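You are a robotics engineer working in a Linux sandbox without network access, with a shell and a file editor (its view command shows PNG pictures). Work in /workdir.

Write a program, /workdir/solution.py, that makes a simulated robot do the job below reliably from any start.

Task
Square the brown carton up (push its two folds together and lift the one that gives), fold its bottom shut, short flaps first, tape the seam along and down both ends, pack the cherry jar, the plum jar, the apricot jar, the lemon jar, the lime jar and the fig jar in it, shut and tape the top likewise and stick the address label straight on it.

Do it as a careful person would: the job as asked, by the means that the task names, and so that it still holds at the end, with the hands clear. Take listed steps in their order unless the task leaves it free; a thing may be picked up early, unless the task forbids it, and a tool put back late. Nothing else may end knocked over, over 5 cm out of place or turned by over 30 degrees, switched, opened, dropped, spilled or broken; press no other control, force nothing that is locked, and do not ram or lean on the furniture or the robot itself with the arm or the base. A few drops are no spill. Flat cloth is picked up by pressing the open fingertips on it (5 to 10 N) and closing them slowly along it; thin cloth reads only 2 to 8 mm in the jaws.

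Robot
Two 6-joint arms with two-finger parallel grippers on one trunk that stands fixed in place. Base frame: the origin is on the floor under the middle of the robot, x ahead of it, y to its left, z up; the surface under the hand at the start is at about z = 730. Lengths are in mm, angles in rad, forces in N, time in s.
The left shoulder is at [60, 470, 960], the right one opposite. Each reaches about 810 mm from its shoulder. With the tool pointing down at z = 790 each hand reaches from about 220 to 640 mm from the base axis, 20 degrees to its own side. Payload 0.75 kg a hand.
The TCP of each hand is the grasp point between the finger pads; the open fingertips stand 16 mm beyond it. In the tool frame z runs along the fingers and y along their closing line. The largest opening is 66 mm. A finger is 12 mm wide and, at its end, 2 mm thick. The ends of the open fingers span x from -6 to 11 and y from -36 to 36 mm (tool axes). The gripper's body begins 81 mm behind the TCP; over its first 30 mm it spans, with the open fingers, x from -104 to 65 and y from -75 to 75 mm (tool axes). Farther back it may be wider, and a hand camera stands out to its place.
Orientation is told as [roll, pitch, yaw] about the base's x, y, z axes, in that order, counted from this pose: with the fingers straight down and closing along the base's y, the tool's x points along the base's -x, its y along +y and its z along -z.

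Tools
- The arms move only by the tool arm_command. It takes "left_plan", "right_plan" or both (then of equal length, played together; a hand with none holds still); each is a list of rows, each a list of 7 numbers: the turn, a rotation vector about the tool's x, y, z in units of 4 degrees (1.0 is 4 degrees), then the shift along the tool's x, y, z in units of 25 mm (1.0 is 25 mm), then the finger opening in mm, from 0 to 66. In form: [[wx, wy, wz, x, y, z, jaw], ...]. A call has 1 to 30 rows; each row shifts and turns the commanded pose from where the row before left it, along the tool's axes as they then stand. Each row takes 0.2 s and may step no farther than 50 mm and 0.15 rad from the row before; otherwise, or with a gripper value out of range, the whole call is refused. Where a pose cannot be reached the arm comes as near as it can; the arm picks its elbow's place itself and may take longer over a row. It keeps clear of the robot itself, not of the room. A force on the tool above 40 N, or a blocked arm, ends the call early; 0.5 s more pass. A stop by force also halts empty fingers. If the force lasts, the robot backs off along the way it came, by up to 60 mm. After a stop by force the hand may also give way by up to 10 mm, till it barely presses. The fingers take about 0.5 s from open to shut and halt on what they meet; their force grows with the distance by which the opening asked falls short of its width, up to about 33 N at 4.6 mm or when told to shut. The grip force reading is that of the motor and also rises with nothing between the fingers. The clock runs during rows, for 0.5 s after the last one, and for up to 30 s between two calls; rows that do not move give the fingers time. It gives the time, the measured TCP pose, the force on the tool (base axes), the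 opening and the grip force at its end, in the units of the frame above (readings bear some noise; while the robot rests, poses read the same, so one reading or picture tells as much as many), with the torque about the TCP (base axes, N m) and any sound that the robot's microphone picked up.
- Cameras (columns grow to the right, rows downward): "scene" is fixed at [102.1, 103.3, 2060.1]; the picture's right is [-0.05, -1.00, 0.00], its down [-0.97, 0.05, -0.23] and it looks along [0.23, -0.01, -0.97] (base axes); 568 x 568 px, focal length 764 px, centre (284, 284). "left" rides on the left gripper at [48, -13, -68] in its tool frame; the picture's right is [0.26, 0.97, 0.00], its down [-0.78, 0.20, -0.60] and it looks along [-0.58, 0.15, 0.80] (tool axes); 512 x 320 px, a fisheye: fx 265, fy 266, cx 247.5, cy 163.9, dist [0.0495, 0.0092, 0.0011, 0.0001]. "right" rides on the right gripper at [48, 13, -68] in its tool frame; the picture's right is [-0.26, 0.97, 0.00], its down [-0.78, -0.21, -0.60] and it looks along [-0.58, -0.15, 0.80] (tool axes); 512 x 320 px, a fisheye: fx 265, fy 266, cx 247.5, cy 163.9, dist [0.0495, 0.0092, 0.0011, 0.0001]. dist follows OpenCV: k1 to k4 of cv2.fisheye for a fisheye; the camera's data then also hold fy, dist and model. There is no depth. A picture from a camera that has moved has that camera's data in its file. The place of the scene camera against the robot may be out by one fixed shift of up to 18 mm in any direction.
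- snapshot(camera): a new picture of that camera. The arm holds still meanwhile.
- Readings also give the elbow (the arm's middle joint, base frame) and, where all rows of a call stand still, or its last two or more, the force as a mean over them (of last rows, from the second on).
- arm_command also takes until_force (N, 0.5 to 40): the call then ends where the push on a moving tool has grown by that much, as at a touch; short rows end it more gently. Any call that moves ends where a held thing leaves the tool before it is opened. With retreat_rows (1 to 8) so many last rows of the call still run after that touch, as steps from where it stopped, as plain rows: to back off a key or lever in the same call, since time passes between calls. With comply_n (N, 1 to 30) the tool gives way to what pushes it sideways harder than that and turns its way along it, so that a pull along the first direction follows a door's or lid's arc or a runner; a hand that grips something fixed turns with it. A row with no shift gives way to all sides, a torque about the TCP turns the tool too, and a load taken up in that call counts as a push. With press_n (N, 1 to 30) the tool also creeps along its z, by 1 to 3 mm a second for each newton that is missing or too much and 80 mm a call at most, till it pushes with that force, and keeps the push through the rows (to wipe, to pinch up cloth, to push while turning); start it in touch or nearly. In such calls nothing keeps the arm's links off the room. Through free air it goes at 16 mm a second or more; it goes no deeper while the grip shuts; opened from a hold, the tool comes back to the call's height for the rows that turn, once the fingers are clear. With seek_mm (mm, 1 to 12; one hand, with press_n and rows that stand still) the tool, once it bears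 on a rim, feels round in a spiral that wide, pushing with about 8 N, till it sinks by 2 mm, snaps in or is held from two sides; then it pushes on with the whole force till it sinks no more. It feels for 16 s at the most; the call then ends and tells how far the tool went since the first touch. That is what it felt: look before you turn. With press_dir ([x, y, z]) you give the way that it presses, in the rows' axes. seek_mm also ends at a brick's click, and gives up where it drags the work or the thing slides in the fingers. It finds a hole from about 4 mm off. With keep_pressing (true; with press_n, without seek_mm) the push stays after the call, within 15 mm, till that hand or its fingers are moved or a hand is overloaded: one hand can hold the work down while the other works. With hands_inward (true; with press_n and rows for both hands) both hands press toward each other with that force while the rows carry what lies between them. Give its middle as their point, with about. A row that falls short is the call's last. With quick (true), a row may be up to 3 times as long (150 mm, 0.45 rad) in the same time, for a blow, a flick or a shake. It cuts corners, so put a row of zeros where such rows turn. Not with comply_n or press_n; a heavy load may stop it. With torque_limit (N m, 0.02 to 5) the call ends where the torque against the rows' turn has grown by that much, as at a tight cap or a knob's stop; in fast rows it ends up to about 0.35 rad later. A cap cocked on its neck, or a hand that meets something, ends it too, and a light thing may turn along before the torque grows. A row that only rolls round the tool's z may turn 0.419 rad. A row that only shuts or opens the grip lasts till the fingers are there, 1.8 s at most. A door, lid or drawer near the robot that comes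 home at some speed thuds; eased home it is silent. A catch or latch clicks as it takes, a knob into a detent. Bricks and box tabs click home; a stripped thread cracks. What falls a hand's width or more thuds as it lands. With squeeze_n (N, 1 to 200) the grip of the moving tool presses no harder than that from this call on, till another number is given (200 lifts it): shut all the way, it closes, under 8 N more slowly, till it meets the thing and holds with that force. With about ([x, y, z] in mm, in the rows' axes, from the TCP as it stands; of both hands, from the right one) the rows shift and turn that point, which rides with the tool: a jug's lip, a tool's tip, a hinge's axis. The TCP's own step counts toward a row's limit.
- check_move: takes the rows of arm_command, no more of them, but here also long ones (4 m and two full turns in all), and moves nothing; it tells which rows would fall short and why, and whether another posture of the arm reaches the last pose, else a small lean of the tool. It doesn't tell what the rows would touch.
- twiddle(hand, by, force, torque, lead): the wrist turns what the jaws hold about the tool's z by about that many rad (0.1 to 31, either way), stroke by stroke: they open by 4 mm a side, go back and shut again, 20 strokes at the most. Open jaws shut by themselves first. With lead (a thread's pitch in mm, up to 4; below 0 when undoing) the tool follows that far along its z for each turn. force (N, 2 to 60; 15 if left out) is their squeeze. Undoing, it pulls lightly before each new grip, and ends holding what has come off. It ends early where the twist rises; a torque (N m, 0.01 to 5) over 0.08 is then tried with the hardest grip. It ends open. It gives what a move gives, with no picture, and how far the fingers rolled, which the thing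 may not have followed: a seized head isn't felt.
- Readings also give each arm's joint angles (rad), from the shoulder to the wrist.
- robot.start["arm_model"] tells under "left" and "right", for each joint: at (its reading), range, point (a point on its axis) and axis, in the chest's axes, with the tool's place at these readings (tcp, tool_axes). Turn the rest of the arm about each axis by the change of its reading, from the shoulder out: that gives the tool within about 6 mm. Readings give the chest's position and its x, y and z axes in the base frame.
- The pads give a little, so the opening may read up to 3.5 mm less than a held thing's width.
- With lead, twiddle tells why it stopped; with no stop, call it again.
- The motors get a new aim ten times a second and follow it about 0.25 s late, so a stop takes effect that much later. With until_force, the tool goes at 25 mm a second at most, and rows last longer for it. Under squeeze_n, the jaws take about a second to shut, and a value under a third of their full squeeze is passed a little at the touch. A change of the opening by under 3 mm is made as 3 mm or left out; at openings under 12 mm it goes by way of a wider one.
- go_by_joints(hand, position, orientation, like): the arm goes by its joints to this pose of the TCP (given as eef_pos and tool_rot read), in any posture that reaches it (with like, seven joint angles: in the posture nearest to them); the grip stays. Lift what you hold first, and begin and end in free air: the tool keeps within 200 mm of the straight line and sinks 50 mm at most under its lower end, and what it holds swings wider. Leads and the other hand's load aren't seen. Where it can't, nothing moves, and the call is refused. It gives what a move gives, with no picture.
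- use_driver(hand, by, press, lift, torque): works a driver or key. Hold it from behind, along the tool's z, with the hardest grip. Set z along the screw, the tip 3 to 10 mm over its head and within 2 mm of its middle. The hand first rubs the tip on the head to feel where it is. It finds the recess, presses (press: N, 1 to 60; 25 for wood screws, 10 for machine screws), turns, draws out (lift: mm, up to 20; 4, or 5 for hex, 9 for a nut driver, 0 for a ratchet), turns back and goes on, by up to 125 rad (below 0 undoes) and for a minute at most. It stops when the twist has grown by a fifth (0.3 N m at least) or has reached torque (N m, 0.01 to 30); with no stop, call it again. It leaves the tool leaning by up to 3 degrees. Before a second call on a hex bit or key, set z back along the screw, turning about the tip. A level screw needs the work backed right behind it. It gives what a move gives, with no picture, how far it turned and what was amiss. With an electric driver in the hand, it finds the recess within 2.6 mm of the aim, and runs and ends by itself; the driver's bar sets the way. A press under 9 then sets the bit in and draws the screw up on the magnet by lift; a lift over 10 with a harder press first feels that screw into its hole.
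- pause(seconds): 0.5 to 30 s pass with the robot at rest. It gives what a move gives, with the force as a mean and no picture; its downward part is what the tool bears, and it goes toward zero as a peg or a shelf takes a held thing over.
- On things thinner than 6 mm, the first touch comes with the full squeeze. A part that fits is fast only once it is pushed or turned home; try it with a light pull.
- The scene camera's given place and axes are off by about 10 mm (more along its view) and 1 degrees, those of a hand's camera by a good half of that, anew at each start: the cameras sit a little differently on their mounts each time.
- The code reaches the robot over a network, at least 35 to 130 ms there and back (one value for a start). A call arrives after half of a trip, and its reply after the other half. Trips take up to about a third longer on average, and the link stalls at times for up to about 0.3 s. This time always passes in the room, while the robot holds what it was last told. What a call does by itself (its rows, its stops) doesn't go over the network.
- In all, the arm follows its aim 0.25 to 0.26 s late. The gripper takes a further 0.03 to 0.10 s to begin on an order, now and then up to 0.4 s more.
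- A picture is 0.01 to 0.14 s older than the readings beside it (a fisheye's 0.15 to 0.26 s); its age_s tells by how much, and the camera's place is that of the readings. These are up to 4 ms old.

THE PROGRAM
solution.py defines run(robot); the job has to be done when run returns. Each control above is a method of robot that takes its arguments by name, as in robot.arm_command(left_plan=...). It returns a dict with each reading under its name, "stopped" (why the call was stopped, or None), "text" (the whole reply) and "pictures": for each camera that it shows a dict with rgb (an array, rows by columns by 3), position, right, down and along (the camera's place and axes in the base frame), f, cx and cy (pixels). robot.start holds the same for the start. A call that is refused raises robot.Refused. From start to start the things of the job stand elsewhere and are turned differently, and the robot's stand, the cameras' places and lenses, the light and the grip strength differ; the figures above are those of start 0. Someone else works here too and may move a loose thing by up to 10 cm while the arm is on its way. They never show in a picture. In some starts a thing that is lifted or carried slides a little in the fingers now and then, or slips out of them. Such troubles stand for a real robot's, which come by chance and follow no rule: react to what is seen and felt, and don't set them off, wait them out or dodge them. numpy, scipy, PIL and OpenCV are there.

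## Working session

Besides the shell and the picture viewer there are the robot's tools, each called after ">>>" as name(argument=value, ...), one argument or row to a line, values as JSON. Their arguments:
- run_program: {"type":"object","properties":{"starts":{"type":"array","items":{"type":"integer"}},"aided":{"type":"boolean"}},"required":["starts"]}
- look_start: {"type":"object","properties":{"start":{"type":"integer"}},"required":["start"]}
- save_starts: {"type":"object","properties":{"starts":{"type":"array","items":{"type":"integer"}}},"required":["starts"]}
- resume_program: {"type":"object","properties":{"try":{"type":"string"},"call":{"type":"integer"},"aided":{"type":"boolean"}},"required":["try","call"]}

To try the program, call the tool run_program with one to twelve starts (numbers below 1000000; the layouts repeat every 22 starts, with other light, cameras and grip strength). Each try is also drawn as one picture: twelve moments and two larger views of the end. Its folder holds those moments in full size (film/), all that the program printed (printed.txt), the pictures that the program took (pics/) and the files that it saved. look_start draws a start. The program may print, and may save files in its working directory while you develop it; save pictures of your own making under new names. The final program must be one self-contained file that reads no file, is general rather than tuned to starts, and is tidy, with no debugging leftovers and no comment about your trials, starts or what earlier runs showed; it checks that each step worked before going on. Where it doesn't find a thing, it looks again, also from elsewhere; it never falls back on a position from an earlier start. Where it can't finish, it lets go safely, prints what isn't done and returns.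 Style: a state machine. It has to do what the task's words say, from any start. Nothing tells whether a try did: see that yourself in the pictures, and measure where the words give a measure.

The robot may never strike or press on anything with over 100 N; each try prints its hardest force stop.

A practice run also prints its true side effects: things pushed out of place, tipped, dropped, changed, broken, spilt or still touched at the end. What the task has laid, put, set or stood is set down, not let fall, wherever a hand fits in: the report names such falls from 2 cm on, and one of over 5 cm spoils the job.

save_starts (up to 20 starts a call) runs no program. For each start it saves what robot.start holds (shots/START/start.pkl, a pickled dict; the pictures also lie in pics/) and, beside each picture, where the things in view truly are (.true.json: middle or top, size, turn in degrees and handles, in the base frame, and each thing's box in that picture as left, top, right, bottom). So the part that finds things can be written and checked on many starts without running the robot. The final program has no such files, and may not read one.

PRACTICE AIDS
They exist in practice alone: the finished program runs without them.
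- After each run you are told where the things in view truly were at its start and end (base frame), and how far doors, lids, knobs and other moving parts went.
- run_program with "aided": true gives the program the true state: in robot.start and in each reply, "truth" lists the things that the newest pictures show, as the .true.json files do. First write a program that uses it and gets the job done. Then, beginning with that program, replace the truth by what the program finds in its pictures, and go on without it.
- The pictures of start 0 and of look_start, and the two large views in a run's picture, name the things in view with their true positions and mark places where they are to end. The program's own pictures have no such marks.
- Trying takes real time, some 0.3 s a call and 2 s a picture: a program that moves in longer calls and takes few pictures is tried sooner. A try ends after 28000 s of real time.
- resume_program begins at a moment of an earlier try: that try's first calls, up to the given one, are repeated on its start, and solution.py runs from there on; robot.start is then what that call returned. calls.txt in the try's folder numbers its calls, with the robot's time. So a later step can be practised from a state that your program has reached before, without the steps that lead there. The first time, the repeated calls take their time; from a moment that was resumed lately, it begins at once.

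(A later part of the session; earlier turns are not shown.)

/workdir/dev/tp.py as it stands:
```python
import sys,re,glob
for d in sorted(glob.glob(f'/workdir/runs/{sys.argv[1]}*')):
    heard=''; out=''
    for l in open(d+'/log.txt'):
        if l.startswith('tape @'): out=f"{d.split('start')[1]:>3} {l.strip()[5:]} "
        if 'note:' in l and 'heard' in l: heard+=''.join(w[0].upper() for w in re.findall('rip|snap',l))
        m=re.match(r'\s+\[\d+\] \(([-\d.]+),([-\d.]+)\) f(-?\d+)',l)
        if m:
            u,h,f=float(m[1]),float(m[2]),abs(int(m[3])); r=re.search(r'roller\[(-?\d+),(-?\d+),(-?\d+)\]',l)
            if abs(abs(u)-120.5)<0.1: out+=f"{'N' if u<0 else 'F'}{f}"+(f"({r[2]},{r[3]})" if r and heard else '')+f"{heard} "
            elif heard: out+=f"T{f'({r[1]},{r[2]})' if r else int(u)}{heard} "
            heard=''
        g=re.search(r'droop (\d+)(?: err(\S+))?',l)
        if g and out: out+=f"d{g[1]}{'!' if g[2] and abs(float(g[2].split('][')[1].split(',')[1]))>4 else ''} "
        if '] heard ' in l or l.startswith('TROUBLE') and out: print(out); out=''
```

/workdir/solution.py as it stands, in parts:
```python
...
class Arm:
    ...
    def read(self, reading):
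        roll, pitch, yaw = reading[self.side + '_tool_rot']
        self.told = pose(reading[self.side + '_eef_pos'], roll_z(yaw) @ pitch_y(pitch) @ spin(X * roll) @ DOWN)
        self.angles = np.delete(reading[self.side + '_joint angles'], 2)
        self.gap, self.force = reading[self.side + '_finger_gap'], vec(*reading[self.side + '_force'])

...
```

```bash
cd /workdir; python3 dev/tp.py 106 | cut -c1-170 | head -50; grep -H "refit" runs/106_start*/log.txt | sed 's/ [LR] e\[.*S\[/ S[/' | grep -v "refit 0.9[3-9]" | cut -c1-140 | head -30
```

```text
153 @349 d39 N6(-8,-53)R N9(-9,-33)R N9(-8,-14)R d40 T(-92,-7)R T(-71,-5)R T(-34,-5)RR T(49,-1)RRR T(102,-3)RR d40 F6(0,-15)R F9(-2,-31)R F9(-1,-53)R F9(-2,-54)S 
153 @839 d41 N6(-7,-46)R N9(-9,-31)R N9(-9,-10)R d43 T(-97,0)R T(-73,-1)R T(-35,-2)RR T(46,0)RRR T(96,-2)RR d43 F6(-1,-8)R F9(-3,-22)R F9(-6,-44)R F9(-5,-51)S 
154 @297 d42 N6(-3,-53)R N9(-7,-34)R N9(-8,-14)R d46 T(-99,-1)R T(-79,-3)R T(-35,-4)RR T(54,-4)RRR T(115,-5)RR d47 F6(-6,-11)R F9(-6,-31)R F9(-6,-53)R F9(-7,-55)S 
154 @850 d40 N6(0,-49)R N9(-2,-30)R N9(-3,-12)R d42 T(-95,2)R T(-76,0)R T(-40,0)R T(52,2)RRR T(102,2)RR d42 F6(-1,-14)R F9(-2,-36)R F9(-2,-58)R F9(-1,-57)SRS 
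155 @268 d37 N6(-3,-52)R N9(-6,-35)R N9(-7,-16)R d39 T(-99,-3)R T(-76,-4)R T(-32,-5)RR T(49,-6)RRRR T(101,-9)RR d39 F6(-5,-17)R F9(-7,-32)R F9(-6,-56)R F9(-7,-54)S 
155 @737 d36 N6(-5,-49)R N9(-7,-32)R N9(-7,-13)R d38 T(-94,-2)R T(-73,-3)R T(-39,-1)R T(49,-3)RRR T(110,0)RR d38 F6(-4,-10)R F9(-2,-35)R F9(-3,-55)R F9(-3,-57)SRS 
156 @261 d39 N6(0,-54)R N9(-3,-33)R N9(-4,-14)R d42 T(-95,-2)R T(-74,-1)R T(-9,-1)RR T(56,2)RR T(122,8)R d41 F6(2,-8)R F9(1,-26)R F9(1,-50)R F9(1,-52)S 
156 @732 d35 N6(0,-50)R N9(-2,-29)R N9(-3,-10)R d38 T(-95,3)R T(-75,2)R T(-32,2)RR T(48,3)RRR T(102,1)RR d38 F6(-3,-12)R F9(-3,-30)R F9(-5,-53)R F9(-3,-57)SRS 
157 @302 d37 N6(1,-52)R N9(-1,-31)R N9(-2,-11)R d39 T(-96,0)R T(-79,0)R T(-35,-1)RR T(56,1)RRR T(117,-1)RR d39 F6(0,-8)R F9(-2,-26)R F9(-1,-48)R F9(-3,-51)S 
157 @712 d35 N6(2,-46)R N9(0,-27)R N9(-1,-8)R d39 T(-98,4)R T(-75,3)R T(-15,2)RR T(49,2)RR T(99,0)RR d39 F6(0,-18)R F9(-1,-35)R F9(-1,-58)R F9(-1,-57)SRS 
158 @257 d52 N6(-3,-50)R N9(-3,-29)R N9(-4,-7)R d51 T(-98,-4)R T(-78,-4)R T(-31,-3)RR T(49,4)RRR T(107,2)RR d50 F6 F9(1,-21)R F12(5,-40)R F12 F15 F12(8,-53)S 
158 @680 d50 N6(-6,-47)R N9(-5,-31)R N9(-5,-11)R d50 T(-101,0)R T(-77,0)R T(-37,1)R T(49,6)RRR T(101,4)RR d49 F6 F9(2,-23)R F12 F15 F18 F12(4,-61)RSR F12(3,-56)S 
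159 @282 d43 N6(-2,-50)R N9(-4,-31)R N9(-7,-12)R d48 T(-94,-3)R T(-75,-4)R T(-37,-7)RR T(51,-6)RRR T(103,-9)RR d49 F6(-7,-11)R F9(-9,-31)R F9(-9,-50)R F9(-9,-54)S 
159 @714 d39 N6(-4,-48)R N9(-7,-31)R N9(-6,-12)R d43 T(-76,-1)R T(-16,0)RR T(52,1)RR T(104,0)RR d42 F6(-5,-12)R F9(-7,-30)R F9(-8,-54)R F9(-6,-55)SRS 
160 @319 d42 N6(-1,-50)R N9(-5,-29)R N9(-5,-10)R d44 T(-96,1)R T(-75,2)R T(-33,2)RR T(49,6)RRR T(115,5)RR d44 F6(1,-9)R F9(-2,-29)R F9(0,-51)R F9(-1,-52)S 
160 @767 d42 N6(6,-49)R N9(0,-31)R N9(-1,-10)R d44 T(-93,-1)R T(-73,1)R T(-40,2)R T(50,1)RRR T(112,1)RR d46 F6(4,-15)R F9(3,-34)R F9(3,-58)R F9(4,-56)SRS 
161 @292 d50 N6(-6,-48)R N9(-5,-27)R N9(-5,-6)R d49 T(-94,-4)R T(-72,-3)R T(-34,-2)RR T(54,0)RRR T(117,-2)RR d51 F6 F9(-1,-18)R F12(3,-39)R F12(3,-59)R F12(2,-55)S 
161 @734 d53 N6 N9(-3,-48)R N12(1,-31)R N12(2,-14)R d49 T(-73,-3)R T(-34,-4)RR T(54,1)RRR T(111,-1)RR d51 F6 F9(-5,-16)R F12(-2,-36)R F12(-2,-61)RSR F12(3,-57)S 
162 @282 d51 N6(0,-51)R N9(-1,-25)R N9(-2,-5)R d51 T(-92,-2)R T(-75,0)R T(-13,0)RR T(51,3)RR T(111,0)RR d51 F6 F9(0,-14)R F12(0,-31)R F12(0,-54)R F12(2,-54)S 
162 @765 d51 N6(-3,-45)R N9(-2,-29)R N9(-1,-10)R d52 T(-94,2)R T(-74,3)R T(-36,3)RR T(48,7)RRR T(103,2)RR d51 F6(-3,-12)R F9(-3,-30)R F9(-4,-53)R F9(-3,-54)SRSRS 
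163 @299 d45 N6(3,-50)R N9(-1,-30)R N9(-1,-13)R d48 T(-80,2)R T(-36,0)R T(51,-3)RRR T(115,-6)R d50 F6(0,-13)R F9(-4,-30)R F9(-4,-54)R F9(-6,-56)S 
163 @699 d38 N6(1,-47)R N9(-4,-27)R N9(-5,-9)R d42 T(-77,4)R T(-13,3)RR T(48,7)RR T(101,2)RR d41 F6(-3,-12)R F9(-3,-34)R F9(-3,-57)R F9(-6,-55)SRS 
164 @287 d46 N6(-6,-52)R N9(-9,-32)R N9(-8,-11)R d48 T(-95,-6)R T(-76,-5)R T(-33,-6)RR T(54,-4)RRR T(116,-5)RR d49 F6(-5,-11)R F9(-6,-30)R F9(-6,-52)R F9(-8,-54)S 
164 @688 d43 N6(-14,-51)R N9(-16,-35)R N9 N12 d51 T(-92,9)R T(-73,14)R T(-17,27)R T(53,86)S F6 F9 F12 F15 
164 @787 d42 N6(0,-48)R N9(-4,-29)R N9(-5,-10)R d44 T(-74,0)R T(-9,3)RR T(55,8)RR T(118,7)R d44 F6(2,-4)R F9(1,-26)R F9(1,-47)R F9(2,-51)S 
runs/106_start156/log.txt:  [699] refit 1.00 [-0.5  0.   0.   0. ] S[340,4,41,0,-45,-43,-44,-39] t[-0.0,-0.01,843.75]
runs/106_start156/log.txt:  [736] refit 1.00 [-0.5  0.   0.  -0. ] S[341,4,42,0,-43,-43,-45,-39] t[0.0,-0.01,843.58]
runs/106_start161/log.txt:  [799] refit 1.00 [0. 0. 0. 0.] S[341,9,47,0,-44,-44,-45,-41] t[0.0,-0.01,843.6]
```

```bash
cd /workdir; echo ---156; grep -v '^     #' runs/106_start156/log.txt | grep -B6 -A10 "TROUBLE" | cut -c1-200; echo ---154; grep -v '^     #' runs/106_start154/log.txt | grep -B6 -A12 "TROUBLE" | cut -c1-220; echo ---164;  grep -v '^     #' runs/106_start164/log.txt | grep -B12 -A12 "TROUBLE" | cut -c1-210
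```

```text
---156
  [751] jar down L e[0,-1,2] 0d F[2,-2,2] g47 S[340,7,42,0,-43,-42,-45,-40] t[0.0,0.0,843.67]
  [760] look 472-478 [0.99] S[338,13,44,0,-45,-43,-45,-40] err[-1.8,-0.8,0.4,-0.1,-2.5,-1.1,-0.3,0.0]
pack @478
  [769] at jar R e[2,1,0] 1d F[1,0,2] g66 S[333,26,40,0,-45,-43,-45,-40] t[-0.01,-0.01,843.95]
  [772] lifted R e[2,-1,-3] 1d F[-1,1,-6] g46 S[332,27,40,0,-45,-43,-44,-40] t[-0.01,-0.01,844.08]
  [772] refit 0.99 [-7.5 15.  -3.   0.5] R e[2,-1,-3] 1d F[-1,1,-6] g46 S[332,27,40,0,-45,-43,-44,-40] t[-0.01,-0.01,844.08]
TROUBLE pack the carton has moved [2377]
  [772] at R e[2,-1,-3] 1d F[-1,1,-6] g46 S[332,27,40,0,-45,-43,-44,-40] t[-0.01,-0.01,844.08]
recover @490
return_jar @494
  [785] jar down R e[1,1,0] 0d F[3,2,9] g46 S[333,26,40,0,-45,-43,-45,-40] t[-0.01,-0.01,843.95]
  [795] look 502-508 [0.99] S[331,28,41,0,-45,-43,-45,-40] err[-1.4,-0.5,0.5,0.2,-2.5,-1.1,-0.3,0.0]
draw_near @508
  [804] pinched 2.3 L e[-1,0,-1] 1d F[-2,5,2] g2 S[332,28,41,0,-43,-43,-44,-40] t[0.0,-0.0,843.3]
  [815] look 517-523 [0.99] S[343,4,44,0,-44,-43,-45,-41] err[-1.5,-0.2,0.3,0.2,-1.3,-0.5,-0.3,0.0]
pack @523
  [823] at jar R e[1,-1,0] 0d F[-2,0,2] g66 S[345,2,43,0,-44,-43,-45,-40] t[-0.0,-0.01,843.93]
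---154
  [774] at jar R e[0,-1,-1] 1d F[1,1,2] g66 S[342,1,42,0,-42,-41,-45,-44] t[-0.01,-0.01,844.15]
  [777] lifted R e[0,0,1] 1d F[0,0,-4] g47 S[342,1,42,0,-42,-41,-45,-43] t[-0.01,-0.01,843.98]
  [777] refit 0.99 [0. 0. 0. 0.] R e[0,0,1] 1d F[0,0,-4] g47 S[342,1,42,0,-42,-41,-45,-43] t[-0.01,-0.01,843.98]
  [788] jar down R e[0,-1,0] 1d F[-2,-3,4] g46 S[343,1,42,0,-42,-41,-45,-44] t[-0.0,-0.01,843.68]
  [796] look 500-506 [0.99] S[346,0,42,0,-42,-41,-44,-44] err[-0.3,0.1,-0.1,0.3,0.0,0.4,1.1,-0.8]
pack @506
TROUBLE pack the apricot jar is not to be seen [2375, 1729, 1718, 1681, 1660]
  [838] at S[346,0,42,0,-41,-41,-45,-43] t[-0.0,0.0,843.2]
recover @541
  [846] look 544-550 [0.99] S[346,0,42,0,-42,-40,-45,-44] err[-0.5,-0.2,-0.2,0.3,-0.6,1.0,0.5,-1.4]
pick_up @550
  [856] loose [475. -51. 753.] 1 0 {'name': 'apricot jar','centre': [474.0,-55.0,753.0],'size': [48.0,48.0,46.0],'yaw': 171.0,'tilt': 0,'foot_top_z': [730.0,776.0]} R e[-3,3,-1] 1d F[-5,-6,-1] g66 S[346,0,42,0,-41,-41,-4
  [861] look 559-565 [0.99] S[346,1,42,1,-42,-40,-45,-44] err[-0.5,0.3,-0.2,0.5,-0.6,1.0,0.5,-1.4]
pack @565
  [871] at jar L e[1,1,5] 0d F[-8,6,2] g66 S[347,0,42,0,-41,-40,-45,-43] t[0.0,-0.0,843.62]
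  [874] lifted L e[0,4,-5] 1d F[-1,1,-5] g46 S[347,0,42,0,-41,-40,-45,-43] t[0.0,-0.01,843.51]
  [881] jar down L e[1,-4,4] 1d F[-7,4,5] g46 S[347,1,42,0,-41,-40,-45,-44] t[0.01,-0.0,843.94]
  [889] look 582-588 [0.99] S[346,0,42,0,-42,-40,-45,-44] err[-0.5,-0.1,-0.2,0.3,-0.6,1.0,0.5,-1.4]
pack @588
---164
  [1134] (50,14.5) f0 {'snap': 1} L e[0,2,-13] 2d F[-5,4,-1] g22 R e[-2,-3,-6] 1d F[-3,-2,26] g30 S[368,46,39,0,96,91,96,91] t[-0.0,0.0,843.07] roller[53,86,18] h82 ax[3,28]
  [1136] (102,14.5) f0 {'snap': 1} L e[0,1,-23] 3d F[-6,2,-3] g22 R e[-2,-3,-6] 1d F[-2,-1,28] g30 S[368,46,39,0,96,91,95,91] t[-0.0,0.0,843.07] roller[103,100,17] h78 ax[5,32]
  [1138] (112,24) f0 {} L e[2,2,-6] 1d F[-7,2,-6] g22 R e[-2,-3,-6] 1d F[-2,-2,27] g30 S[368,46,39,0,95,91,95,91] t[-0.0,0.0,843.07] roller[121,91,37] h76 ax[6,29]
  [1139] (128,20) f0 {} L e[2,4,-7] 1d F[-8,2,-7] g22 R e[-2,-3,-5] 1d F[-2,-1,28] g30 S[368,46,39,0,95,91,94,91] t[-0.0,0.0,843.07] roller[142,92,30] h62 ax[13,26]
  [1141] (132,4) f0 {} L e[2,4,-9] 1d F[-9,3,-6] g22 R e[-2,-3,-5] 1d F[-1,-1,27] g30 S[368,46,39,0,95,91,94,91] t[-0.0,0.0,843.07] roller[151,91,9] h46 ax[19,22]
  [1142] (128,-7) f0 {} L e[1,4,-10] 2d F[-10,2,-5] g22 R e[-2,-3,-5] 1d F[-1,-2,28] g30 S[368,46,39,0,94,91,94,91] t[-0.0,0.0,843.07] roller[148,91,-6] h36 ax[22,18]
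  [1143] grip
  [1145] (128,-7) f0 {} L e[2,4,-10] 1d F[-8,1,-3] g22 R e[-2,-3,-5] 1d F[-2,0,27] g30 S[368,46,39,0,94,90,93,91] t[-0.0,0.0,843.07] roller[149,90,-7] h36 ax[22,18]
  [1149] (120.5,-8) f6 {} L e[-2,-8,-1] 1d F[11,-3,-5] g22 R e[-2,-3,-5] 1d F[-2,0,27] g30 S[368,46,39,0,93,90,93,90] t[-0.0,0.0,843.07] roller[124,82,6] h33 ax[24,16]
  [1151] (120.5,-8) f9 {} L e[-6,-10,4] 2d F[-3,0,-4] g22 R e[-2,-3,-5] 1d F[-1,0,28] g30 S[368,46,39,0,92,90,92,90] t[-0.0,0.0,843.07] roller[116,84,17] h31 ax[25,15]
  [1153] (120.5,-8) f12 {} L e[-7,-14,7] 2d F[-10,2,-4] g22 R e[-2,-3,-5] 1d F[-1,0,27] g30 S[368,46,39,0,92,90,92,90] t[-0.0,0.0,843.07] roller[109,82,23] h30 ax[25,14]
  [1154] (120.5,-8) f15 {} L e[-9,-17,9] 3d F[-1,1,-3] g22 R e[-2,-3,-5] 1d F[0,0,28] g30 S[368,46,39,0,92,90,92,90] t[-0.0,0.0,843.07] roller[105,80,26] h29 ax[25,14]
TROUBLE tape the roller has come off the end wall [2240, 2220, 2213]
  [1154] at L e[-9,-17,9] 3d F[-1,1,-3] g22 R e[-2,-3,-5] 1d F[0,0,28] g30 S[368,46,39,0,92,90,92,90] t[-0.0,0.0,843.07] roller[105,80,26] h29 ax[25,14]
recover @734
return_gun @739
  [1183] down L e[1,-1,1] 0d F[-4,0,1] g22 S[368,47,39,0,90,90,90,50] t[-0.0,0.01,843.3] roller[435,195,-85] h178 ax[2,57]
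check_tape @747
  [1196] look 747-753 [0.98] S[368,47,39,0,87,95,88,91] err[-0.1,0.4,0.4,-0.8,-3.0,4.7,-2.4,0.4]
fetch_gun @753
  [1206] gun [586,472,757] 10 err[1.7,0.7,-1.8][-0.0,0.1,-0.4]
  [1215] at handle L e[-5,0,-5] 0d F[-5,-2,5] g56 S[368,46,39,0,90,90,90,90] t[0.0,0.0,842.96]
  [1217] pinched 21.8 L e[-3,1,-6] 1d F[-3,0,7] g22 S[368,46,39,0,90,90,90,90] t[0.0,0.0,842.96]
  [1221] grip [153,33,102] droop 36 err[2.8,1.4,-7.6][-0.0,1.7,-0.0]
aim_gun @772
--
  note: ['heard: rip']
  [1303] (120.5,-28) f9 {'rip': 1} L e[-1,-3,4] 1d F[6,3,-1] g23 R e[0,-3,-5] 0d F[-1,0,23] g30 S[368,46,38,0,90,90,90,90] t[0.0,0.0,842.97] roller[123,1,-26] h37 ax[1,0]
  note: ['heard: rip']
  [1305] (120.5,-50) f9 {'rip': 1} L e[-1,-3,6] 1d F[5,4,-1] g23 R e[0,-3,-5] 0d F[-1,0,23] g30 S[368,46,38,0,90,90,90,90] t[0.0,0.0,842.97] roller[122,1,-47] h37 ax[1,0]
  note: ['heard: snap']
  [1308] (120.5,-50) f9 {'snap': 1} L e[0,-2,0] 1d F[14,2,-7] g23 R e[0,-3,-5] 0d F[-1,0,23] g30 S[368,46,38,0,90,90,90,90] t[0.0,0.0,842.97] roller[128,2,-51] h58 ax[1,1]
  [1310] (142,-42) f0 {} L e[0,-1,6] 0d F[-6,2,-5] g22 R e[0,-3,-5] 0d F[-2,0,23] g30 S[368,46,38,0,90,90,90,90] t[0.0,0.0,842.97] roller[151,-5,-39] h59 ax[-1,-1]
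  [1312] (140,35) f0 {} L e[-2,-2,3] 1d F[1,-1,-8] g22 R e[0,-3,-5] 0d F[-1,0,24] g30 S[368,46,38,0,90,90,90,90] t[0.0,0.0,842.97] roller[145,-4,36] h62 ax[0,0]
  [1317] heard 3 {'rip': 2} {'rip': 2} 3 L e[-2,-2,7] 1d F[3,0,-8] g22 S[368,46,39,0,90,90,90,90] t[-0.0,0.0,842.92] roller[147,-5,40] h63 ax[0,-1]
return_gun @834
  note: ['stopped in row 8 (left hand): the held thing left the tool; the commanded pose is now the measured one']
  [1332] down L e[0,-1,1] 0d F[2,0,-2] g0 S[368,46,39,0,90,90,90,90] t[0.0,0.0,842.96] roller[423,210,-86] h180 ax[0,57]
TROUBLE return_gun the tape gun has slipped out of the hand [2260]
  [1332] at L e[0,-1,1] 0d F[2,0,-2] g0 S[368,46,39,0,90,90,90,90] t[0.0,0.0,842.96] roller[423,210,-86] h180 ax[0,57]
recover @840
  [1348] look 844-852 [0.98] S[368,47,38,0,87,92,88,91] err[0.4,1.0,-0.1,-0.3,-3.0,2.2,-2.4,0.4]
fetch_gun @852
  [1363] gun [568,476,757] 19 err[1.4,2.6,-1.8][-0.0,0.1,-0.2]
  [1370] at handle L e[0,0,-3] 0d F[-4,0,2] g56 S[368,46,39,0,90,90,90,90] t[0.0,0.0,842.96]
  [1372] pinched 21.8 L e[0,0,-3] 0d F[-5,0,6] g22 S[368,46,39,0,90,90,90,90] t[0.0,0.0,842.96]
  [1376] grip [147,34,106] droop 38 err[2.5,1.7,-5.5][-0.0,1.1,-0.2]
return_gun @873
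  [1384] down L e[1,0,1] 0d F[-4,-1,0] g22 S[368,46,39,0,90,90,90,90] t[0.0,0.0,842.96] roller[423,203,-85] h178 ax[2,57]
check_tape @879
  [1396] look 879-885 [0.98] S[368,47,38,0,87,90,88,90] err[0.4,1.0,-0.1,-0.3,-3.0,-0.2,-2.4,-0.3]
```

```bash
cd /workdir; grep -v '^     #' runs/106_start164/log.txt | awk '/^fetch_gun @6/{f=1} f{print} /\(50,14.5\)/{if(f)exit}' | sed 's/ R e\[[^S]*S\[/ S[/' | cut -c1-200; grep -h "refit" runs/106_start*/log.txt | awk '{print $3}' | sort | uniq -c; grep -h "label \[" runs/106_start*/log.txt | cut -c1-160
```

```text
fetch_gun @655
  [1053] gun [579,467,757] 9 err[1.5,1.8,-2.1][-0.0,0.1,-0.2]
  [1063] at handle L e[-1,-2,-1] 0d F[-4,0,3] g56 S[368,48,38,0,87,52,88,50] t[-0.01,0.0,842.86]
  [1064] pinched 22.0 L e[0,-1,-2] 1d F[-3,-1,4] g22 S[368,48,38,0,87,52,88,50] t[-0.01,0.0,842.86]
  [1069] grip [143,34,112] droop 40 err[2.6,3.1,-8.5][-0.0,1.9,0.3]
aim_gun @675
  [1081] grip [143,35,110] droop 40 err[0.7,-0.3,-5.8][-0.0,1.7,0.1]
  [1081] aimed L e[-2,0,4] 0d F[-1,5,-5] g22 S[367,46,38,0,87,52,87,50] t[0.0,0.0,842.92] roller[-152,3,41] h92 ax[0,2]
hold_shut @682
  [1092] held L e[-1,-1,4] 0d F[0,3,-5] g22 S[368,46,38,0,90,90,90,88] t[0.0,0.0,843.26] roller[-153,2,41] h92 ax[0,1]
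  [1092] refit 0.98 [0.  2.  0.2 0. ] L e[-1,-1,4] 0d F[0,3,-5] g22 S[368,46,38,0,90,90,90,88] t[-0.0,0.01,843.08] roller[-153,2,41] h92 ax[0,1]
tape @688
  [1093] (-153,36) f0 {} L e[-2,-2,2] 1d F[0,-2,-2] g22 S[368,46,38,0,90,90,90,88] t[-0.0,0.01,843.08] roller[-153,1,39] h92 ax[0,1]
  [1096] (-129,-50) f0 {} L e[0,1,2] 0d F[0,-1,-2] g22 S[368,46,38,0,90,90,90,88] t[-0.0,0.01,843.08] roller[-126,-9,-49] h95 ax[0,-2]
  [1097] grip [142,34,121] droop 43 err[1.3,1.2,-4.1][-0.0,1.3,0.4]
  [1098] (-129,-50) f0 {} L e[-1,0,3] 1d F[-2,7,-5] g22 S[368,46,38,0,90,90,90,88] t[-0.0,0.0,843.17] roller[-127,0,-42] h96 ax[0,1]
  note: ['heard: rip']
  [1103] (-120.5,-50) f-6 {'rip': 1} L e[0,-2,0] 1d F[-2,-11,-4] g22 S[368,46,38,0,90,90,90,88] t[-0.0,0.0,843.08] roller[-120,-14,-51] h95 ax[0,-3]
  note: ['heard: rip']
  [1104] (-120.5,-27) f-9 {'rip': 1} L e[4,0,-5] 1d F[-4,-3,-9] g23 S[368,46,38,0,90,90,90,88] t[-0.0,0.0,843.08] roller[-119,-16,-35] h94 ax[0,-3]
  [1106] (-120.5,-8) f-9 {} L e[4,1,-5] 1d F[-3,-4,-8] g23 S[368,46,38,0,90,90,90,88] t[-0.0,0.0,843.08] roller[-118,-16,-16] h94 ax[0,-3]
  [1108] (-120.5,-8) f-12 {} L e[4,0,-1] 1d F[-5,-2,-8] g24 S[368,46,39,0,90,90,90,88] t[-0.0,0.0,843.08] roller[-119,-17,-12] h94 ax[0,-4]
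  [1109] (-126,4) f0 {} L e[0,-1,-5] 1d F[-1,-1,-8] g22 S[368,46,39,0,90,90,90,88] t[-0.0,0.0,843.08] roller[-127,-15,-8] h95 ax[0,-4]
  [1111] (-126,16) f0 {} L e[0,-1,-5] 0d F[0,-1,-9] g22 S[368,46,39,0,90,90,90,88] t[-0.0,0.0,843.08] roller[-127,-17,2] h95 ax[0,-4]
  [1112] (-116,30) f0 {} L e[0,-1,-5] 1d F[0,-10,-2] g22 S[368,46,39,0,90,90,90,88] t[-0.0,0.0,843.08] roller[-115,-15,17] h92 ax[0,-4]
  [1114] (-95,24) f0 {} L e[0,-2,0] 0d F[2,-8,-1] g22 S[368,46,39,0,90,90,90,88] t[-0.0,0.0,843.08] roller[-97,-17,16] h92 ax[0,-4]
  [1115] grip [120,34,133] droop 51 err[-14.2,-1.7,-12.2][0.0,3.8,-0.3]
  [1116] (-95,24) f0 {} L e[1,0,5] 1d F[-3,8,-4] g22 S[368,46,39,0,90,90,90,88] t[-0.0,0.0,842.94] roller[-94,6,14] h92 ax[0,3]
  note: ['heard: rip']
  [1120] (-95,14.5) f0 {} L e[2,-2,10] 2d F[0,-8,15] g22 S[368,46,38,0,94,91,94,91] t[-0.0,0.0,842.93] roller[-92,9,12] h93 ax[0,5]
  [1122] (-93,14.5) f0 {} L e[1,-1,10] 2d F[0,-7,15] g22 S[368,46,38,0,96,91,96,91] t[-0.0,0.0,842.93] roller[-92,9,11] h92 ax[0,4]
  note: ['heard: rip']
  [1123] (-70,14.5) f0 {'rip': 1} L e[-2,-1,10] 2d F[1,-7,13] g22 S[368,46,38,0,96,91,97,91] t[-0.0,0.0,842.93] roller[-73,14,11] h92 ax[0,5]
  note: ['heard: rip']
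  [1126] (-10,14.5) f0 {'rip': 2} L e[-1,-1,7] 2d F[2,-6,14] g22 S[368,47,39,0,98,91,99,91] t[-0.0,0.0,842.95] roller[-17,27,12] h85 ax[0,9]
  note: ['heard: snap']
  [1134] (50,14.5) f0 {'snap': 1} L e[0,2,-13] 2d F[-5,4,-1] g22 S[368,46,39,0,96,91,96,91] t[-0.0,0.0,843.07] roller[53,86,18] h82 ax[3,28]
      1 0.95
      6 0.96
     13 0.97
     13 0.98
     63 0.99
      3 1.00
  [1529] label [[10.2,0.7],[10.7,1.1],[10.6,1.1]] true [-1,-30,0] 0 {'name': 'address label','centre': [376.0,7.0,845.0],'size': [76.0,114.0,0.0],'yaw': -55.0,'
  [1480] label [[5.2,1.8],[4.4,2.1],[5.9,1.9]] true [-3,-37,0] -1 {'name': 'address label','centre': [378.0,2.0,845.0],'size': [76.0,114.0,0.0],'yaw': -55.0,'ti
  [1323] label [[4.3,1.6],[5.4,1.5],[4.7,1.8]] true [2,-38,0] -1 {'name': 'address label','centre': [394.0,20.0,845.0],'size': [76.0,114.0,0.0],'yaw': -46.0,'ti
  [1327] label [[5.2,2.2],[5.6,1.9],[5.9,2.2]] true [5,-38,0] -2 {'name': 'address label','centre': [396.0,17.0,845.0],'size': [76.0,114.0,0.0],'yaw': -51.0,'ti
  [1372] label [[7.2,0.6],[8.5,0.8],[8.0,0.6]] true [-4,-36,0] -0 {'name': 'address label','centre': [373.0,7.0,845.0],'size': [76.0,114.0,0.0],'yaw': -54.0,'ti
  [1318] label [[4.1,1.5],[6.3,1.4],[5.6,1.3]] true [-5,-33,0] -1 {'name': 'address label','centre': [375.0,10.0,845.0],'size': [76.0,114.0,0.0],'yaw': -54.0,'t
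  [1387] label [[4.3,1.1],[3.7,1.1],[4.9,1.2]] true [-3,-36,0] -1 {'name': 'address label','centre': [393.0,12.0,845.0],'size': [76.0,114.0,0.0],'yaw': -53.0,'t
  [1346] label [[3.2,2.5],[4.1,2.1],[3.9,2.5]] true [2,-38,0] -2 {'name': 'address label','centre': [395.0,24.0,845.0],'size': [76.0,114.0,0.0],'yaw': -47.0,'ti
  [1395] label [[5.3,1.5],[4.5,1.4],[4.0,1.5]] true [-2,-37,0] -2 {'name': 'address label','centre': [391.0,8.0,845.0],'size': [76.0,114.0,0.0],'yaw': -52.0,'ti
  [1345] label [[6.2,2.9],[5.1,2.6],[6.2,2.8]] true [1,-40,0] -2 {'name': 'address label','centre': [398.0,5.0,845.0],'size': [76.0,114.0,0.0],'yaw': -52.0,'til
  [1323] label [[6.8,2.1],[7.7,2.4],[6.1,2.2]] true [-5,-34,0] -2 {'name': 'address label','centre': [381.0,14.0,845.0],'size': [76.0,114.0,0.0],'yaw': -53.0,'t
  [1486] label [[5.3,2.4],[7.0,2.1],[6.4,2.3]] true [1,-40,0] -3 {'name': 'address label','centre': [390.0,17.0,845.0],'size': [76.0,114.0,0.0],'yaw': -54.0,'ti
```

View /workdir/runs/106_start164/film.png

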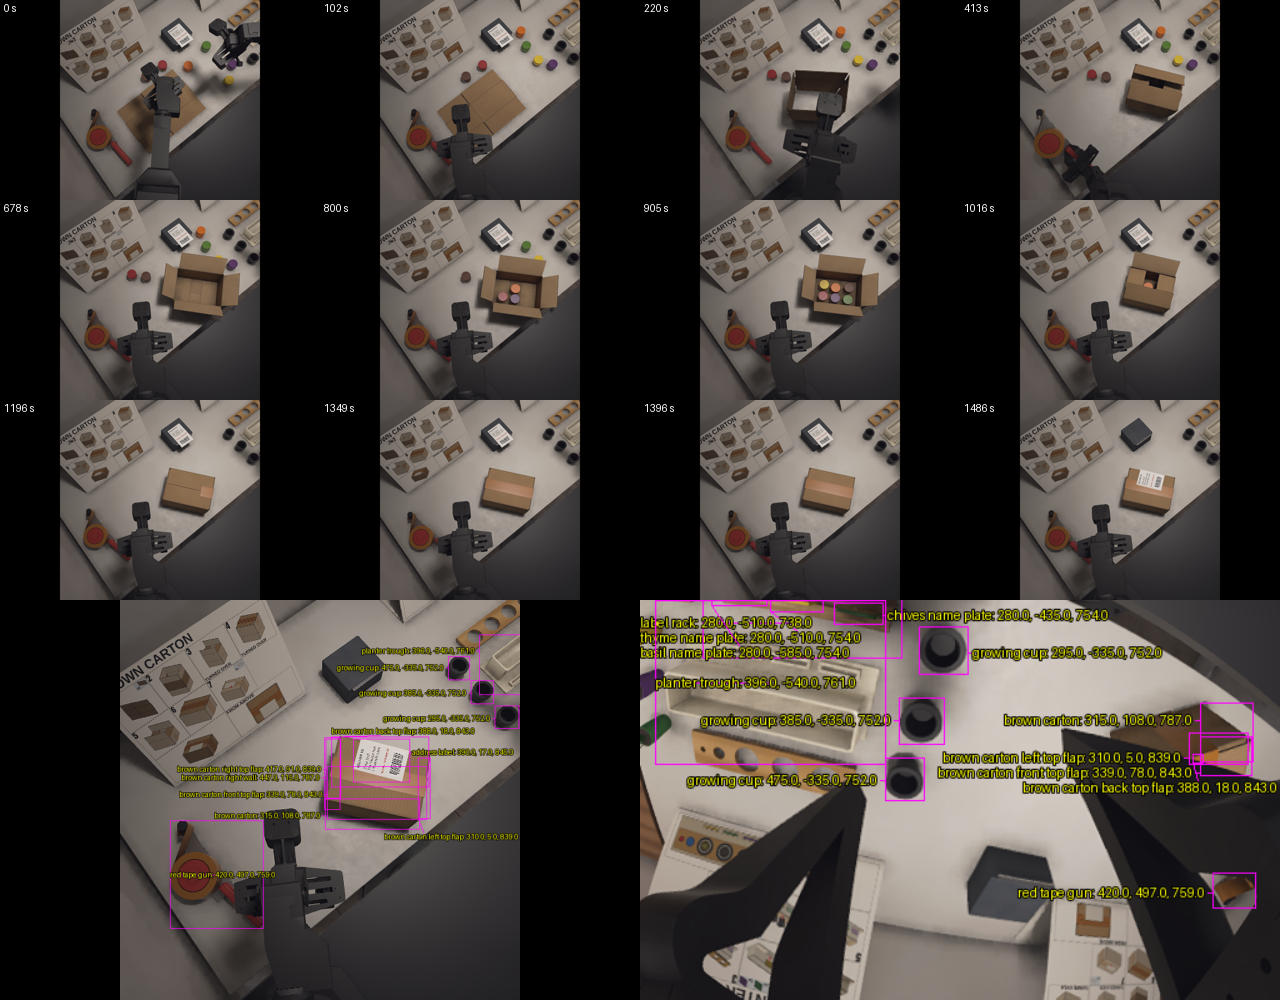

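```bash
cd /workdir; cat dev/mk.py; python3 dev/mk.py final; wc solution.py; cat > /tmp/unused.py <<'EOF'
import ast,re,collections
s=open('/workdir/solution.py').read(); t=ast.parse(s)
words=collections.Counter(re.findall(r'[A-Za-z_][A-Za-z_0-9]*',s))
for n in ast.walk(t):
    if isinstance(n,(ast.FunctionDef,ast.ClassDef)) and words[n.name]<2 and not n.name.startswith('__'): print('unused def',n.name)
    if isinstance(n,ast.FunctionDef):
        st={x.id for x in ast.walk(n) if isinstance(x,ast.Name) and isinstance(x.ctx,ast.Store)}|{a.arg for a in n.args.args}
        ld={x.id for x in ast.walk(n) if isinstance(x,ast.Name) and isinstance(x.ctx,ast.Load)}
        if st-ld-{'_','self'}: print(n.name,'unused locals',st-ld-{'_','self'})
    if isinstance(n,ast.Attribute) and isinstance(n.ctx,ast.Store) and words[n.attr]<2: print('attr',n.attr)
for n in t.body:
    if isinstance(n,ast.Assign):
        for x in ast.walk(n):
            if isinstance(x,ast.Name) and isinstance(x.ctx,ast.Store) and words[x.id]<2: print('const',x.id)
    if isinstance(n,(ast.Import,ast.ImportFrom)):
        for a in n.names:
            if words[(a.asname or a.name).split('.')[-1]]<2: print('import',a.name)
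print(max(map(len,s.split('\n'))), sum(len(l)>140 for l in s.split('\n')))
EOF
python3 /tmp/unused.py; grep -n "note\|truth\|open(\|pickle\|debug\|recent" solution.py
```

```text
"""mk.py [from=RUN:state[:k]] [first=state] [stop=state] [quiet] [see] [extra files] -> solution.py"""
import sys, glob, base64, os, py_compile
os.chdir('/workdir'); o = dict(a.split('=') for a in sys.argv[1:] if '=' in a); extra = [a for a in sys.argv[1:] if a.endswith('.py')]
src = ''.join(open(f).read() for f in sorted(glob.glob('src/[a-y]_*.py')))
resume = None
if 'from' in o:
    run, state, *k = o['from'].split(':'); d = sorted(glob.glob(f'runs/{run}*'))[-1]
    f = sorted(glob.glob(f'{d}/ck_*_{state}.pkl'))[int(k[0]) if k else 0]; resume = base64.b64encode(open(f, 'rb').read()).decode()
    n = int(os.path.basename(f).split('_')[1]); print('resume', os.path.basename(d), n, open(d + '/calls.txt').read().split('\n')[n - 1])
src += f"\nRESUME = {resume!r}\nFIRST = {o.get('first')!r}\nSTOP = {o.get('stop')!r}\nTROUBLES = {o.get('troubles', 99)}\nSHADOW = {'shadow' in sys.argv}\n"
src += open('dev/harness.py').read() + ''.join(open(f).read() for f in extra)
if 'final' in sys.argv: src = ''.join(l for f in sorted(glob.glob('src/[a-y]_*.py')) for l in open(f) if 'self.note(' not in l)
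open('solution.py', 'w').write(src); py_compile.compile('solution.py', doraise=True)
  2439  16013 125827 solution.py
unused def wrap
unused def viewpoint
unused def run
bent unused locals {'hinge'}
153 21
324:    def note_way(self, change):
329:        self.note_way(q - self.goal)
```

```bash
cd /workdir; sed -n 1,330p src/a_core.py
```

```text
"""Set up a flat carton, tape its bottom, pack six jars, tape its top and label it.

Lengths are in mm and in the base frame; poses are 4 x 4 matrices.
"""
import math
import re
from collections import Counter
from contextlib import suppress
from functools import cached_property
from itertools import product

import cv2
import numpy as np
from scipy.optimize import least_squares
from scipy.sparse.csgraph import dijkstra
from scipy.spatial import KDTree

# ---------------------------------------------------------------- geometry

TABLE = 730.0
X, Y, Z = np.eye(3)
DOWN = np.diag([-1.0, 1.0, -1.0])
SIDE = {'left': 1.0, 'right': -1.0}
NO_PUSH = np.zeros(3)


def vec(*values):
    return np.array(values, float)


def unit(v):
    return np.asarray(v, float) / np.linalg.norm(v)


def cross(a, b):
    return vec(a[1] * b[2] - a[2] * b[1], a[2] * b[0] - a[0] * b[2], a[0] * b[1] - a[1] * b[0])


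def sin(deg):
    return math.sin(math.radians(deg))


def cos(deg):
    return math.cos(math.radians(deg))


def wrap(deg, period=360.0):
    return (deg + period / 2) % period - period / 2


def heading(v):
    return math.degrees(math.atan2(v[1], v[0]))


def level(deg):
    return vec(cos(deg), sin(deg), 0)


def spin(w):
    """The rotation matrix of a rotation vector."""
    return cv2.Rodrigues(np.array(w, float))[0]


def turn(axis, deg):
    return spin(unit(axis) * math.radians(deg))


def rotvec(R):
    w = vec(R[2, 1] - R[1, 2], R[0, 2] - R[2, 0], R[1, 0] - R[0, 1]) / 2
    s, c = np.linalg.norm(w), (np.trace(R) - 1) / 2
    if s < 1e-6:
        return w if c > 0 else cv2.Rodrigues(np.array(R))[0].ravel()
    return w * math.atan2(s, c) / s


def pose(p, R=np.eye(3)):
    T = np.eye(4)
    T[:3, :3], T[:3, 3] = R, p
    return T


def inv(T):
    return pose(-T[:3, :3].T @ T[:3, 3], T[:3, :3].T)


def apply(T, p):
    return np.asarray(p, float) @ T[:3, :3].T + T[:3, 3]


def shifted(T, d):
    return pose(T[:3, 3] + d, T[:3, :3])


def backed(T, mm):
    """The tool pose drawn back along its fingers."""
    return shifted(T, -mm * T[:3, 2])


def about(p, axis, deg):
    R = turn(axis, deg)
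    return pose(np.asarray(p) - R @ p, R)


def aim(z, y):
    """Tool axes with the fingers along z, closing as nearly as may be along y."""
    z = unit(z)
    y = unit(np.asarray(y, float) - z * np.dot(y, z))
    return np.column_stack([cross(y, z), y, z])


def leaning(d, deg):
    """The direction that leans from straight down toward the level direction d."""
    return unit(d) * sin(deg) - Z * cos(deg)


def tip(p, R):
    """The tool pose that has its fingertips at p."""
    return pose(np.asarray(p, float) - 16 * R[:, 2], R)


def blend(A, B, t):
    return pose(A[:3, 3] + t * (B[:3, 3] - A[:3, 3]), A[:3, :3] @ spin(t * rotvec(A[:3, :3].T @ B[:3, :3])))


def apart(A, B):
    """Distance and angle (degrees) between two poses."""
    return np.linalg.norm(A[:3, 3] - B[:3, 3]), math.degrees(np.linalg.norm(rotvec(A[:3, :3].T @ B[:3, :3])))


def steps(A, B, mm, deg):
    distance, angle = apart(A, B)
    return max(1, math.ceil(max(distance / mm, angle / deg) - 1e-6))


def between(A, B, n):
    return [blend(A, B, (i + 1) / n) for i in range(n)]


class Trouble(Exception):
    """A step did not work out."""


class OutOfReach(Trouble):
    """An arm cannot do what was planned; nothing has moved."""


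class Stopped(Trouble):
    """A move was cut short."""


# ---------------------------------------------------------------- kinematics

RANGE = np.array([[-3.054, 3.054], [-1.815, 1.221], [0.35, 3.106], [-3.054, 3.054], [-1.832, 2.199], [-3.054, 3.054]])
UPPER_ARM, FOREARM, HAND, ELBOW_BEND = 305.94, 300.0, 200.0, 0.1974
PLAY = np.radians([0.22, 1.05, 0.52, 0.17, 0.26, 0.24])  # friction lets a joint trail its aim by this much
SAG = np.radians([0, 0.3, 0.1, 0, 0, 0])
STIFFNESS = vec(200, 185, 400, 65, 250, 30)  # N m / rad


def shoulder(side):
    return vec(60, 470 * SIDE[side], 960)


def roll_z(a):
    c, s = math.cos(a), math.sin(a)
    return np.array([[c, -s, 0], [s, c, 0], [0, 0, 1]])


def pitch_y(a):
    c, s = math.cos(a), math.sin(a)
    return np.array([[c, 0, s], [0, 1, 0], [-s, 0, c]])


def chain(side, q):
    """The tool pose, and a point and the direction of each joint's axis."""
    s, base = -SIDE[side], shoulder(side)
    waist = roll_z(s * q[0])
    elbow = base + waist @ pitch_y(q[1] + ELBOW_BEND)[:, 2] * UPPER_ARM
    fore = waist @ pitch_y(q[1] + q[2]) @ roll_z(s * q[3])
    wrist = elbow + fore[:, 2] * FOREARM
    R = fore @ pitch_y(q[4]) @ roll_z(s * q[5])
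    axes = [s * Z, waist[:, 1], waist[:, 1], s * fore[:, 2], fore[:, 1], s * R[:, 2]]
    return pose(wrist + R[:, 2] * HAND, R), np.array([base, base, elbow, wrist, wrist, wrist]), np.array(axes)


def forward(side, q):
    return chain(side, q)[0]


def jacobian(side, q):
    """How the TCP shifts (m) and turns with each joint."""
    T, points, axes = chain(side, q)
    return np.vstack([np.cross(axes, T[:3, 3] - points).T / 1000, axes.T])


def postures(side, T):
    """The two sets of joint angles that give the pose; none if it is too far."""
    s = -SIDE[side]
    w = T[:3, 3] - HAND * T[:3, 2] - shoulder(side)
    d = np.linalg.norm(w)
    if not 20 < d < UPPER_ARM + FOREARM - 0.01:
        return []
    waist = math.atan2(w[1], w[0])
    lift = math.atan2(math.hypot(w[0], w[1]), w[2]) - math.acos((UPPER_ARM ** 2 + d ** 2 - FOREARM ** 2) / (2 * UPPER_ARM * d))
    bend = math.pi - math.acos((UPPER_ARM ** 2 + FOREARM ** 2 - d ** 2) / (2 * UPPER_ARM * FOREARM))
    M = (roll_z(waist) @ pitch_y(lift + bend)).T @ T[:3, :3]
    return [vec(s * waist, lift - ELBOW_BEND, bend + ELBOW_BEND, s * math.atan2(k * M[1, 2], k * M[0, 2]),
                k * math.acos(min(1, max(-1, M[2, 2]))), s * math.atan2(k * M[2, 1], -k * M[2, 0])) for k in (1, -1)]


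def nearest_posture(side, T, q):
    options = postures(side, T)
    for option in options:
        option[[3, 5]] += 2 * math.pi * np.round((q - option)[[3, 5]] / (2 * math.pi))
    return min(options, key=lambda option: np.abs(option - q).sum(), default=None)


def wrist_bend(a, b):
    """On the step between two postures: the least bend of the wrist, and how much the hand swings about it."""
    first, last = (q[4] * vec(math.cos(q[3]), math.sin(q[3])) for q in (a, b))
    swing = last - first
    return np.linalg.norm(first + swing * np.clip(-first @ swing / (swing @ swing + 1e-12), 0, 1)), np.linalg.norm(swing)


def hasty(a, b):
    """Whether the step between two postures is too long for one row; a nearly straight wrist needs very short ones."""
    bend, swing = wrist_bend(a, b)
    return np.abs(a - b).max() > 0.3 or bend < 0.13 and swing > 0.015


def margin(side, q):
    """Room (rad) to the joints' ends and, in like measure, before an elbow swings back to the trunk or out to the room's wall."""
    if q is None:
        return -1.0
    outward = -math.sin(q[0]) * math.sin(q[1] + ELBOW_BEND) * UPPER_ARM if side == 'left' and q[0] > 0 else 0
    return min(np.min(q - RANGE[:, 0]), np.min(RANGE[:, 1] - q), q[1] + 1.1, (60 - outward) / 100)


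# ---------------------------------------------------------------- pictures

def _mount(position, right, down):
    z = unit(cross(right, down))
    return pose(position, aim(z, down))


MOUNT = {'left': _mount([47.6, -12.6, -67.3], [0.26, 0.97, 0], [-0.78, 0.2, -0.6]),
         'right': _mount([47.6, 12.6, -68.9], [-0.26, 0.97, 0], [-0.78, -0.21, -0.6])}


def viewpoint(side, target, direction, distance, right):
    """The tool pose from which the hand's camera looks at the target."""
    z = unit(direction)
    return pose(np.asarray(target) - distance * z, aim(z, cross(z, right))) @ inv(MOUNT[side])


class Picture:
    def __init__(self, camera, data):
        self.camera, self.rgb = camera, np.ascontiguousarray(data['rgb'], np.uint8)
        self.fisheye = data.get('model') == 'fisheye'
        self.T = self.told = pose(data['position'], aim(data['along'], data['down']))
        self.focal, self.centre = vec(data['f'], data.get('fy', data['f'])), vec(data['cx'], data['cy'])
        self.dist = np.asarray(data.get('dist', [0] * 4), float)

    def project(self, points, T=None):
        T = self.T if T is None else T
        p = (np.asarray(points, float) - T[:3, 3]) @ T[:3, :3]
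        if not self.fisheye:
            return self.centre + self.focal * p[..., :2] / np.maximum(p[..., 2:], 1.0)
        r = np.maximum(np.hypot(p[..., 0], p[..., 1]), 1e-9)
        angle = np.arctan2(r, p[..., 2])
        return self.centre + self.focal * p[..., :2] * (angle * np.polyval([*self.dist[::-1], 1], angle ** 2) / r)[..., None]

    def shows(self, pixels, border=2):
        return np.all((pixels >= border) & (pixels <= np.array(self.rgb.shape[1::-1]) - 1 - border), axis=-1)


def sample(image, pixels, border=cv2.BORDER_REPLICATE):
    """An image's values at a two-dimensional array of pixel places."""
    return cv2.remap(image, *np.moveaxis(np.float32(pixels), -1, 0).copy(), cv2.INTER_LINEAR, borderMode=border)


# ---------------------------------------------------------------- the arms

class Arm:
    """What is known of one arm. Its angles are the true ones: the readings plus an offset."""

    def __init__(self, side, reading):
        self.side, self.offset, self.mount = side, np.zeros(6), np.eye(4)
        self.jaw = reading[side + '_finger_gap']
        self.read(reading)
        self.restart()

    def read(self, reading):
        roll, pitch, yaw = reading[self.side + '_tool_rot']
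        self.told = pose(reading[self.side + '_eef_pos'], roll_z(yaw) @ pitch_y(pitch) @ spin(X * roll) @ DOWN)
        self.angles = np.delete(reading[self.side + '_joint angles'], 2)
        self.gap, self.force = reading[self.side + '_finger_gap'], vec(*reading[self.side + '_force'])

    def restart(self):
        """Take the present pose as the commanded one."""
        self.sent, self.goal = self.told, self.q
        self.way, self.trim, self.push, self.bearing = np.zeros(6), np.zeros(6), np.zeros(3), np.zeros(3)

    @property
    def q(self):
        return self.angles + self.offset

    @property
    def at(self):
        return self.corrected(self.told, self.angles)

    @property
    def aimed(self):
        return forward(self.side, self.goal)

    def corrected(self, told, angles):
        return told @ inv(forward(self.side, angles)) @ forward(self.side, angles + self.offset)

    def follow_wrist(self):
        """A wrist that came near straight may have gone on bent the other way."""
        if np.abs(self.goal - self.q).max() > 1.5:
            self.goal, self.trim = nearest_posture(self.side, self.aimed, self.q), np.zeros(6)

    def note_way(self, change):
        self.way = np.clip(self.way + change / np.maximum(0.004, PLAY / 4), -1, 1)

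    def command_for(self, q, push):
        """The pose to send so that the joints come to q and the tool's bearing point pushes with that force."""
        self.note_way(q - self.goal)
        self.goal = q
```

```bash
cd /workdir; grep -n "\.force\b\|wrap(\|viewpoint(" src/*.py dev/harness.py dev/dry*.py | cut -c1-160; awk 'length>140{print FILENAME":"FNR": "$0}' src/*.py | grep -v "self.note("
```

```text
src/a_core.py:47:def wrap(deg, period=360.0):
src/a_core.py:250:def viewpoint(side, target, direction, distance, right):
src/a_core.py:297:        self.gap, self.force = reading[self.side + '_finger_gap'], vec(*reading[self.side + '_force'])
dev/harness.py:67:    yaw = ref + wrap(heading(C[:3, 0]) - ref, 180); flaps = list(guess.flaps) if isinstance(guess, Standing) else [0] * 4
dev/harness.py:70:    S = Standing(*C[:2, 3], yaw, wrap(heading(C[:3, :3] @ P['back wall']) - yaw - 90, 180), *flaps, rim=guess.rim if isinstance(guess, Standin
src/d_carton.py:71:         """The corners of the floor, if there is one yet, of each wall and of each upper flap, in the order in which they cover each other."""
src/d_carton.py:126:                    for view, brown, image in zip(self.views, self.browns, self.drawings(values))) - 60 * np.sqrt(doubt).sum() * len(self.views)
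src/e_label.py:19:     return [tip(LABEL_PINCH, turn(Y, LABEL_TILT) @ turn(Z, -SIDE[side] * swing) @ aim(X, up * Z)) for swing in (30, 15, 45, 60, 75, 0) for up in (1, -1)]
src/e_label.py:41:         touches = [place @ tip([along, 0, 1], aim(leaning(level(toward), lean), level(toward + 90))) for along in (48, 28, 8, -10, -30, -48)]
src/f_job.py:39: SLOTS = [(0, 29, 3, 232, -6), (0, -29, 3, 52, -6), (64, 33, 7, 224, -14), (64, -33, 7, 136, -14), (-64, 33, 7, -44, -14), (-64, -33, 7, 44, -14)]
src/f_job.py:66: MOVING += [pose(-JAR_HEIGHT / 2 * Z, aim(level(lean), end * Z)) @ pose(-JAR_IN_HAND) for lean in (0, 15, -15, 30, -30, 45, -45) for end in (1, -1)]
src/f_job.py:231:         self.clutter = Clutter([self.scene, *overviews], [self.carton.block(), *feeder_blocks(self.label), *map(jar_block, self.jars.values())])
src/f_job.py:296:                   if all(np.linalg.norm(p - known) > 25 for known in others) and all(part.distance(p) > 10 for part in self.carton.parts[:1])]
src/f_job.py:434:         for (side, hold, path), spot in product(self.ways_to_pick_up(jar, RIGHTING if upright else MOVING, blocks), self.spots_for(name)[:120:3]):
src/f_job.py:436:             onward = ways_down([place @ hold for place in places if upright or any(self.ways_to_pick_up(place, RIGHTING[:1], blocks))], blocks)
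src/f_job.py:513:         outside = folds.hands(0, -14, -12) if self.carton.opening < 8 else folds.hands(self.carton.opening, -18, -18, stages[0][3], 0, 146, 8)
src/f_job.py:634:         left, right = rig.begin(0, **{side: self.push_paths(side, i, self.carton.flaps[i], last, rest, leans) for side, i in zip(SIDE, flaps)})
src/f_job.py:658:         roll, = rig.begin(40, right=either_roll([shifted(backed(roll[0], 70), 12 * Z), shifted(roll[0], 20 * Z), *roll, backed(roll[-1], 85)]))
src/f_job.py:730:         """From a view of the roll down to the handle; tilting so that the wrist stays bent, and askew where the forearm would be at its end."""
src/f_job.py:840:         """Roll along an end wall, where the gun yields in the grip by an unknown measure. Gives at how many stages the tape took, and the force."""
src/f_job.py:911:             return tube @ pose(grip, turn(Y, 90 * (quarter + 1))) @ tip(half * s * Y, aim(leaning(-s * Y, 90 + swing * (1 - t) - 7 * t), s * X))
src/f_job.py:919:         options = [{side: rig.prefer(side, [self.stroke(side, quarter, along, swing) for swing in (0, 5, -5, 10, 15)], 0.07) for side in SIDE}
src/f_job.py:971:         for part, mm, hold in ((slice(1, 2), 20, 0), (slice(2, 6), 9, 0), (slice(6, 10), 9, 3), (slice(10, 13), 9, 0), (slice(13, 14), 25, 0)):
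src/f_job.py:1009:         shifts = sorted(product((0, -20, 40), (0, 45, -40, 85, 125, 165), (0, -25, 25)), key=lambda shift: np.linalg.norm(np.multiply(shift, (1, 1, 3))))
src/f_job.py:1044:         closer = [label for label in (trace_label(picture, self.label) for picture in rig.peek(self.label[:3, 3], 260)) if label is not None]
src/f_job.py:1062:         """Press on so many spots of the label, and stay on the last. The fingertips would drag the label if they slid. Gives the way off."""
```

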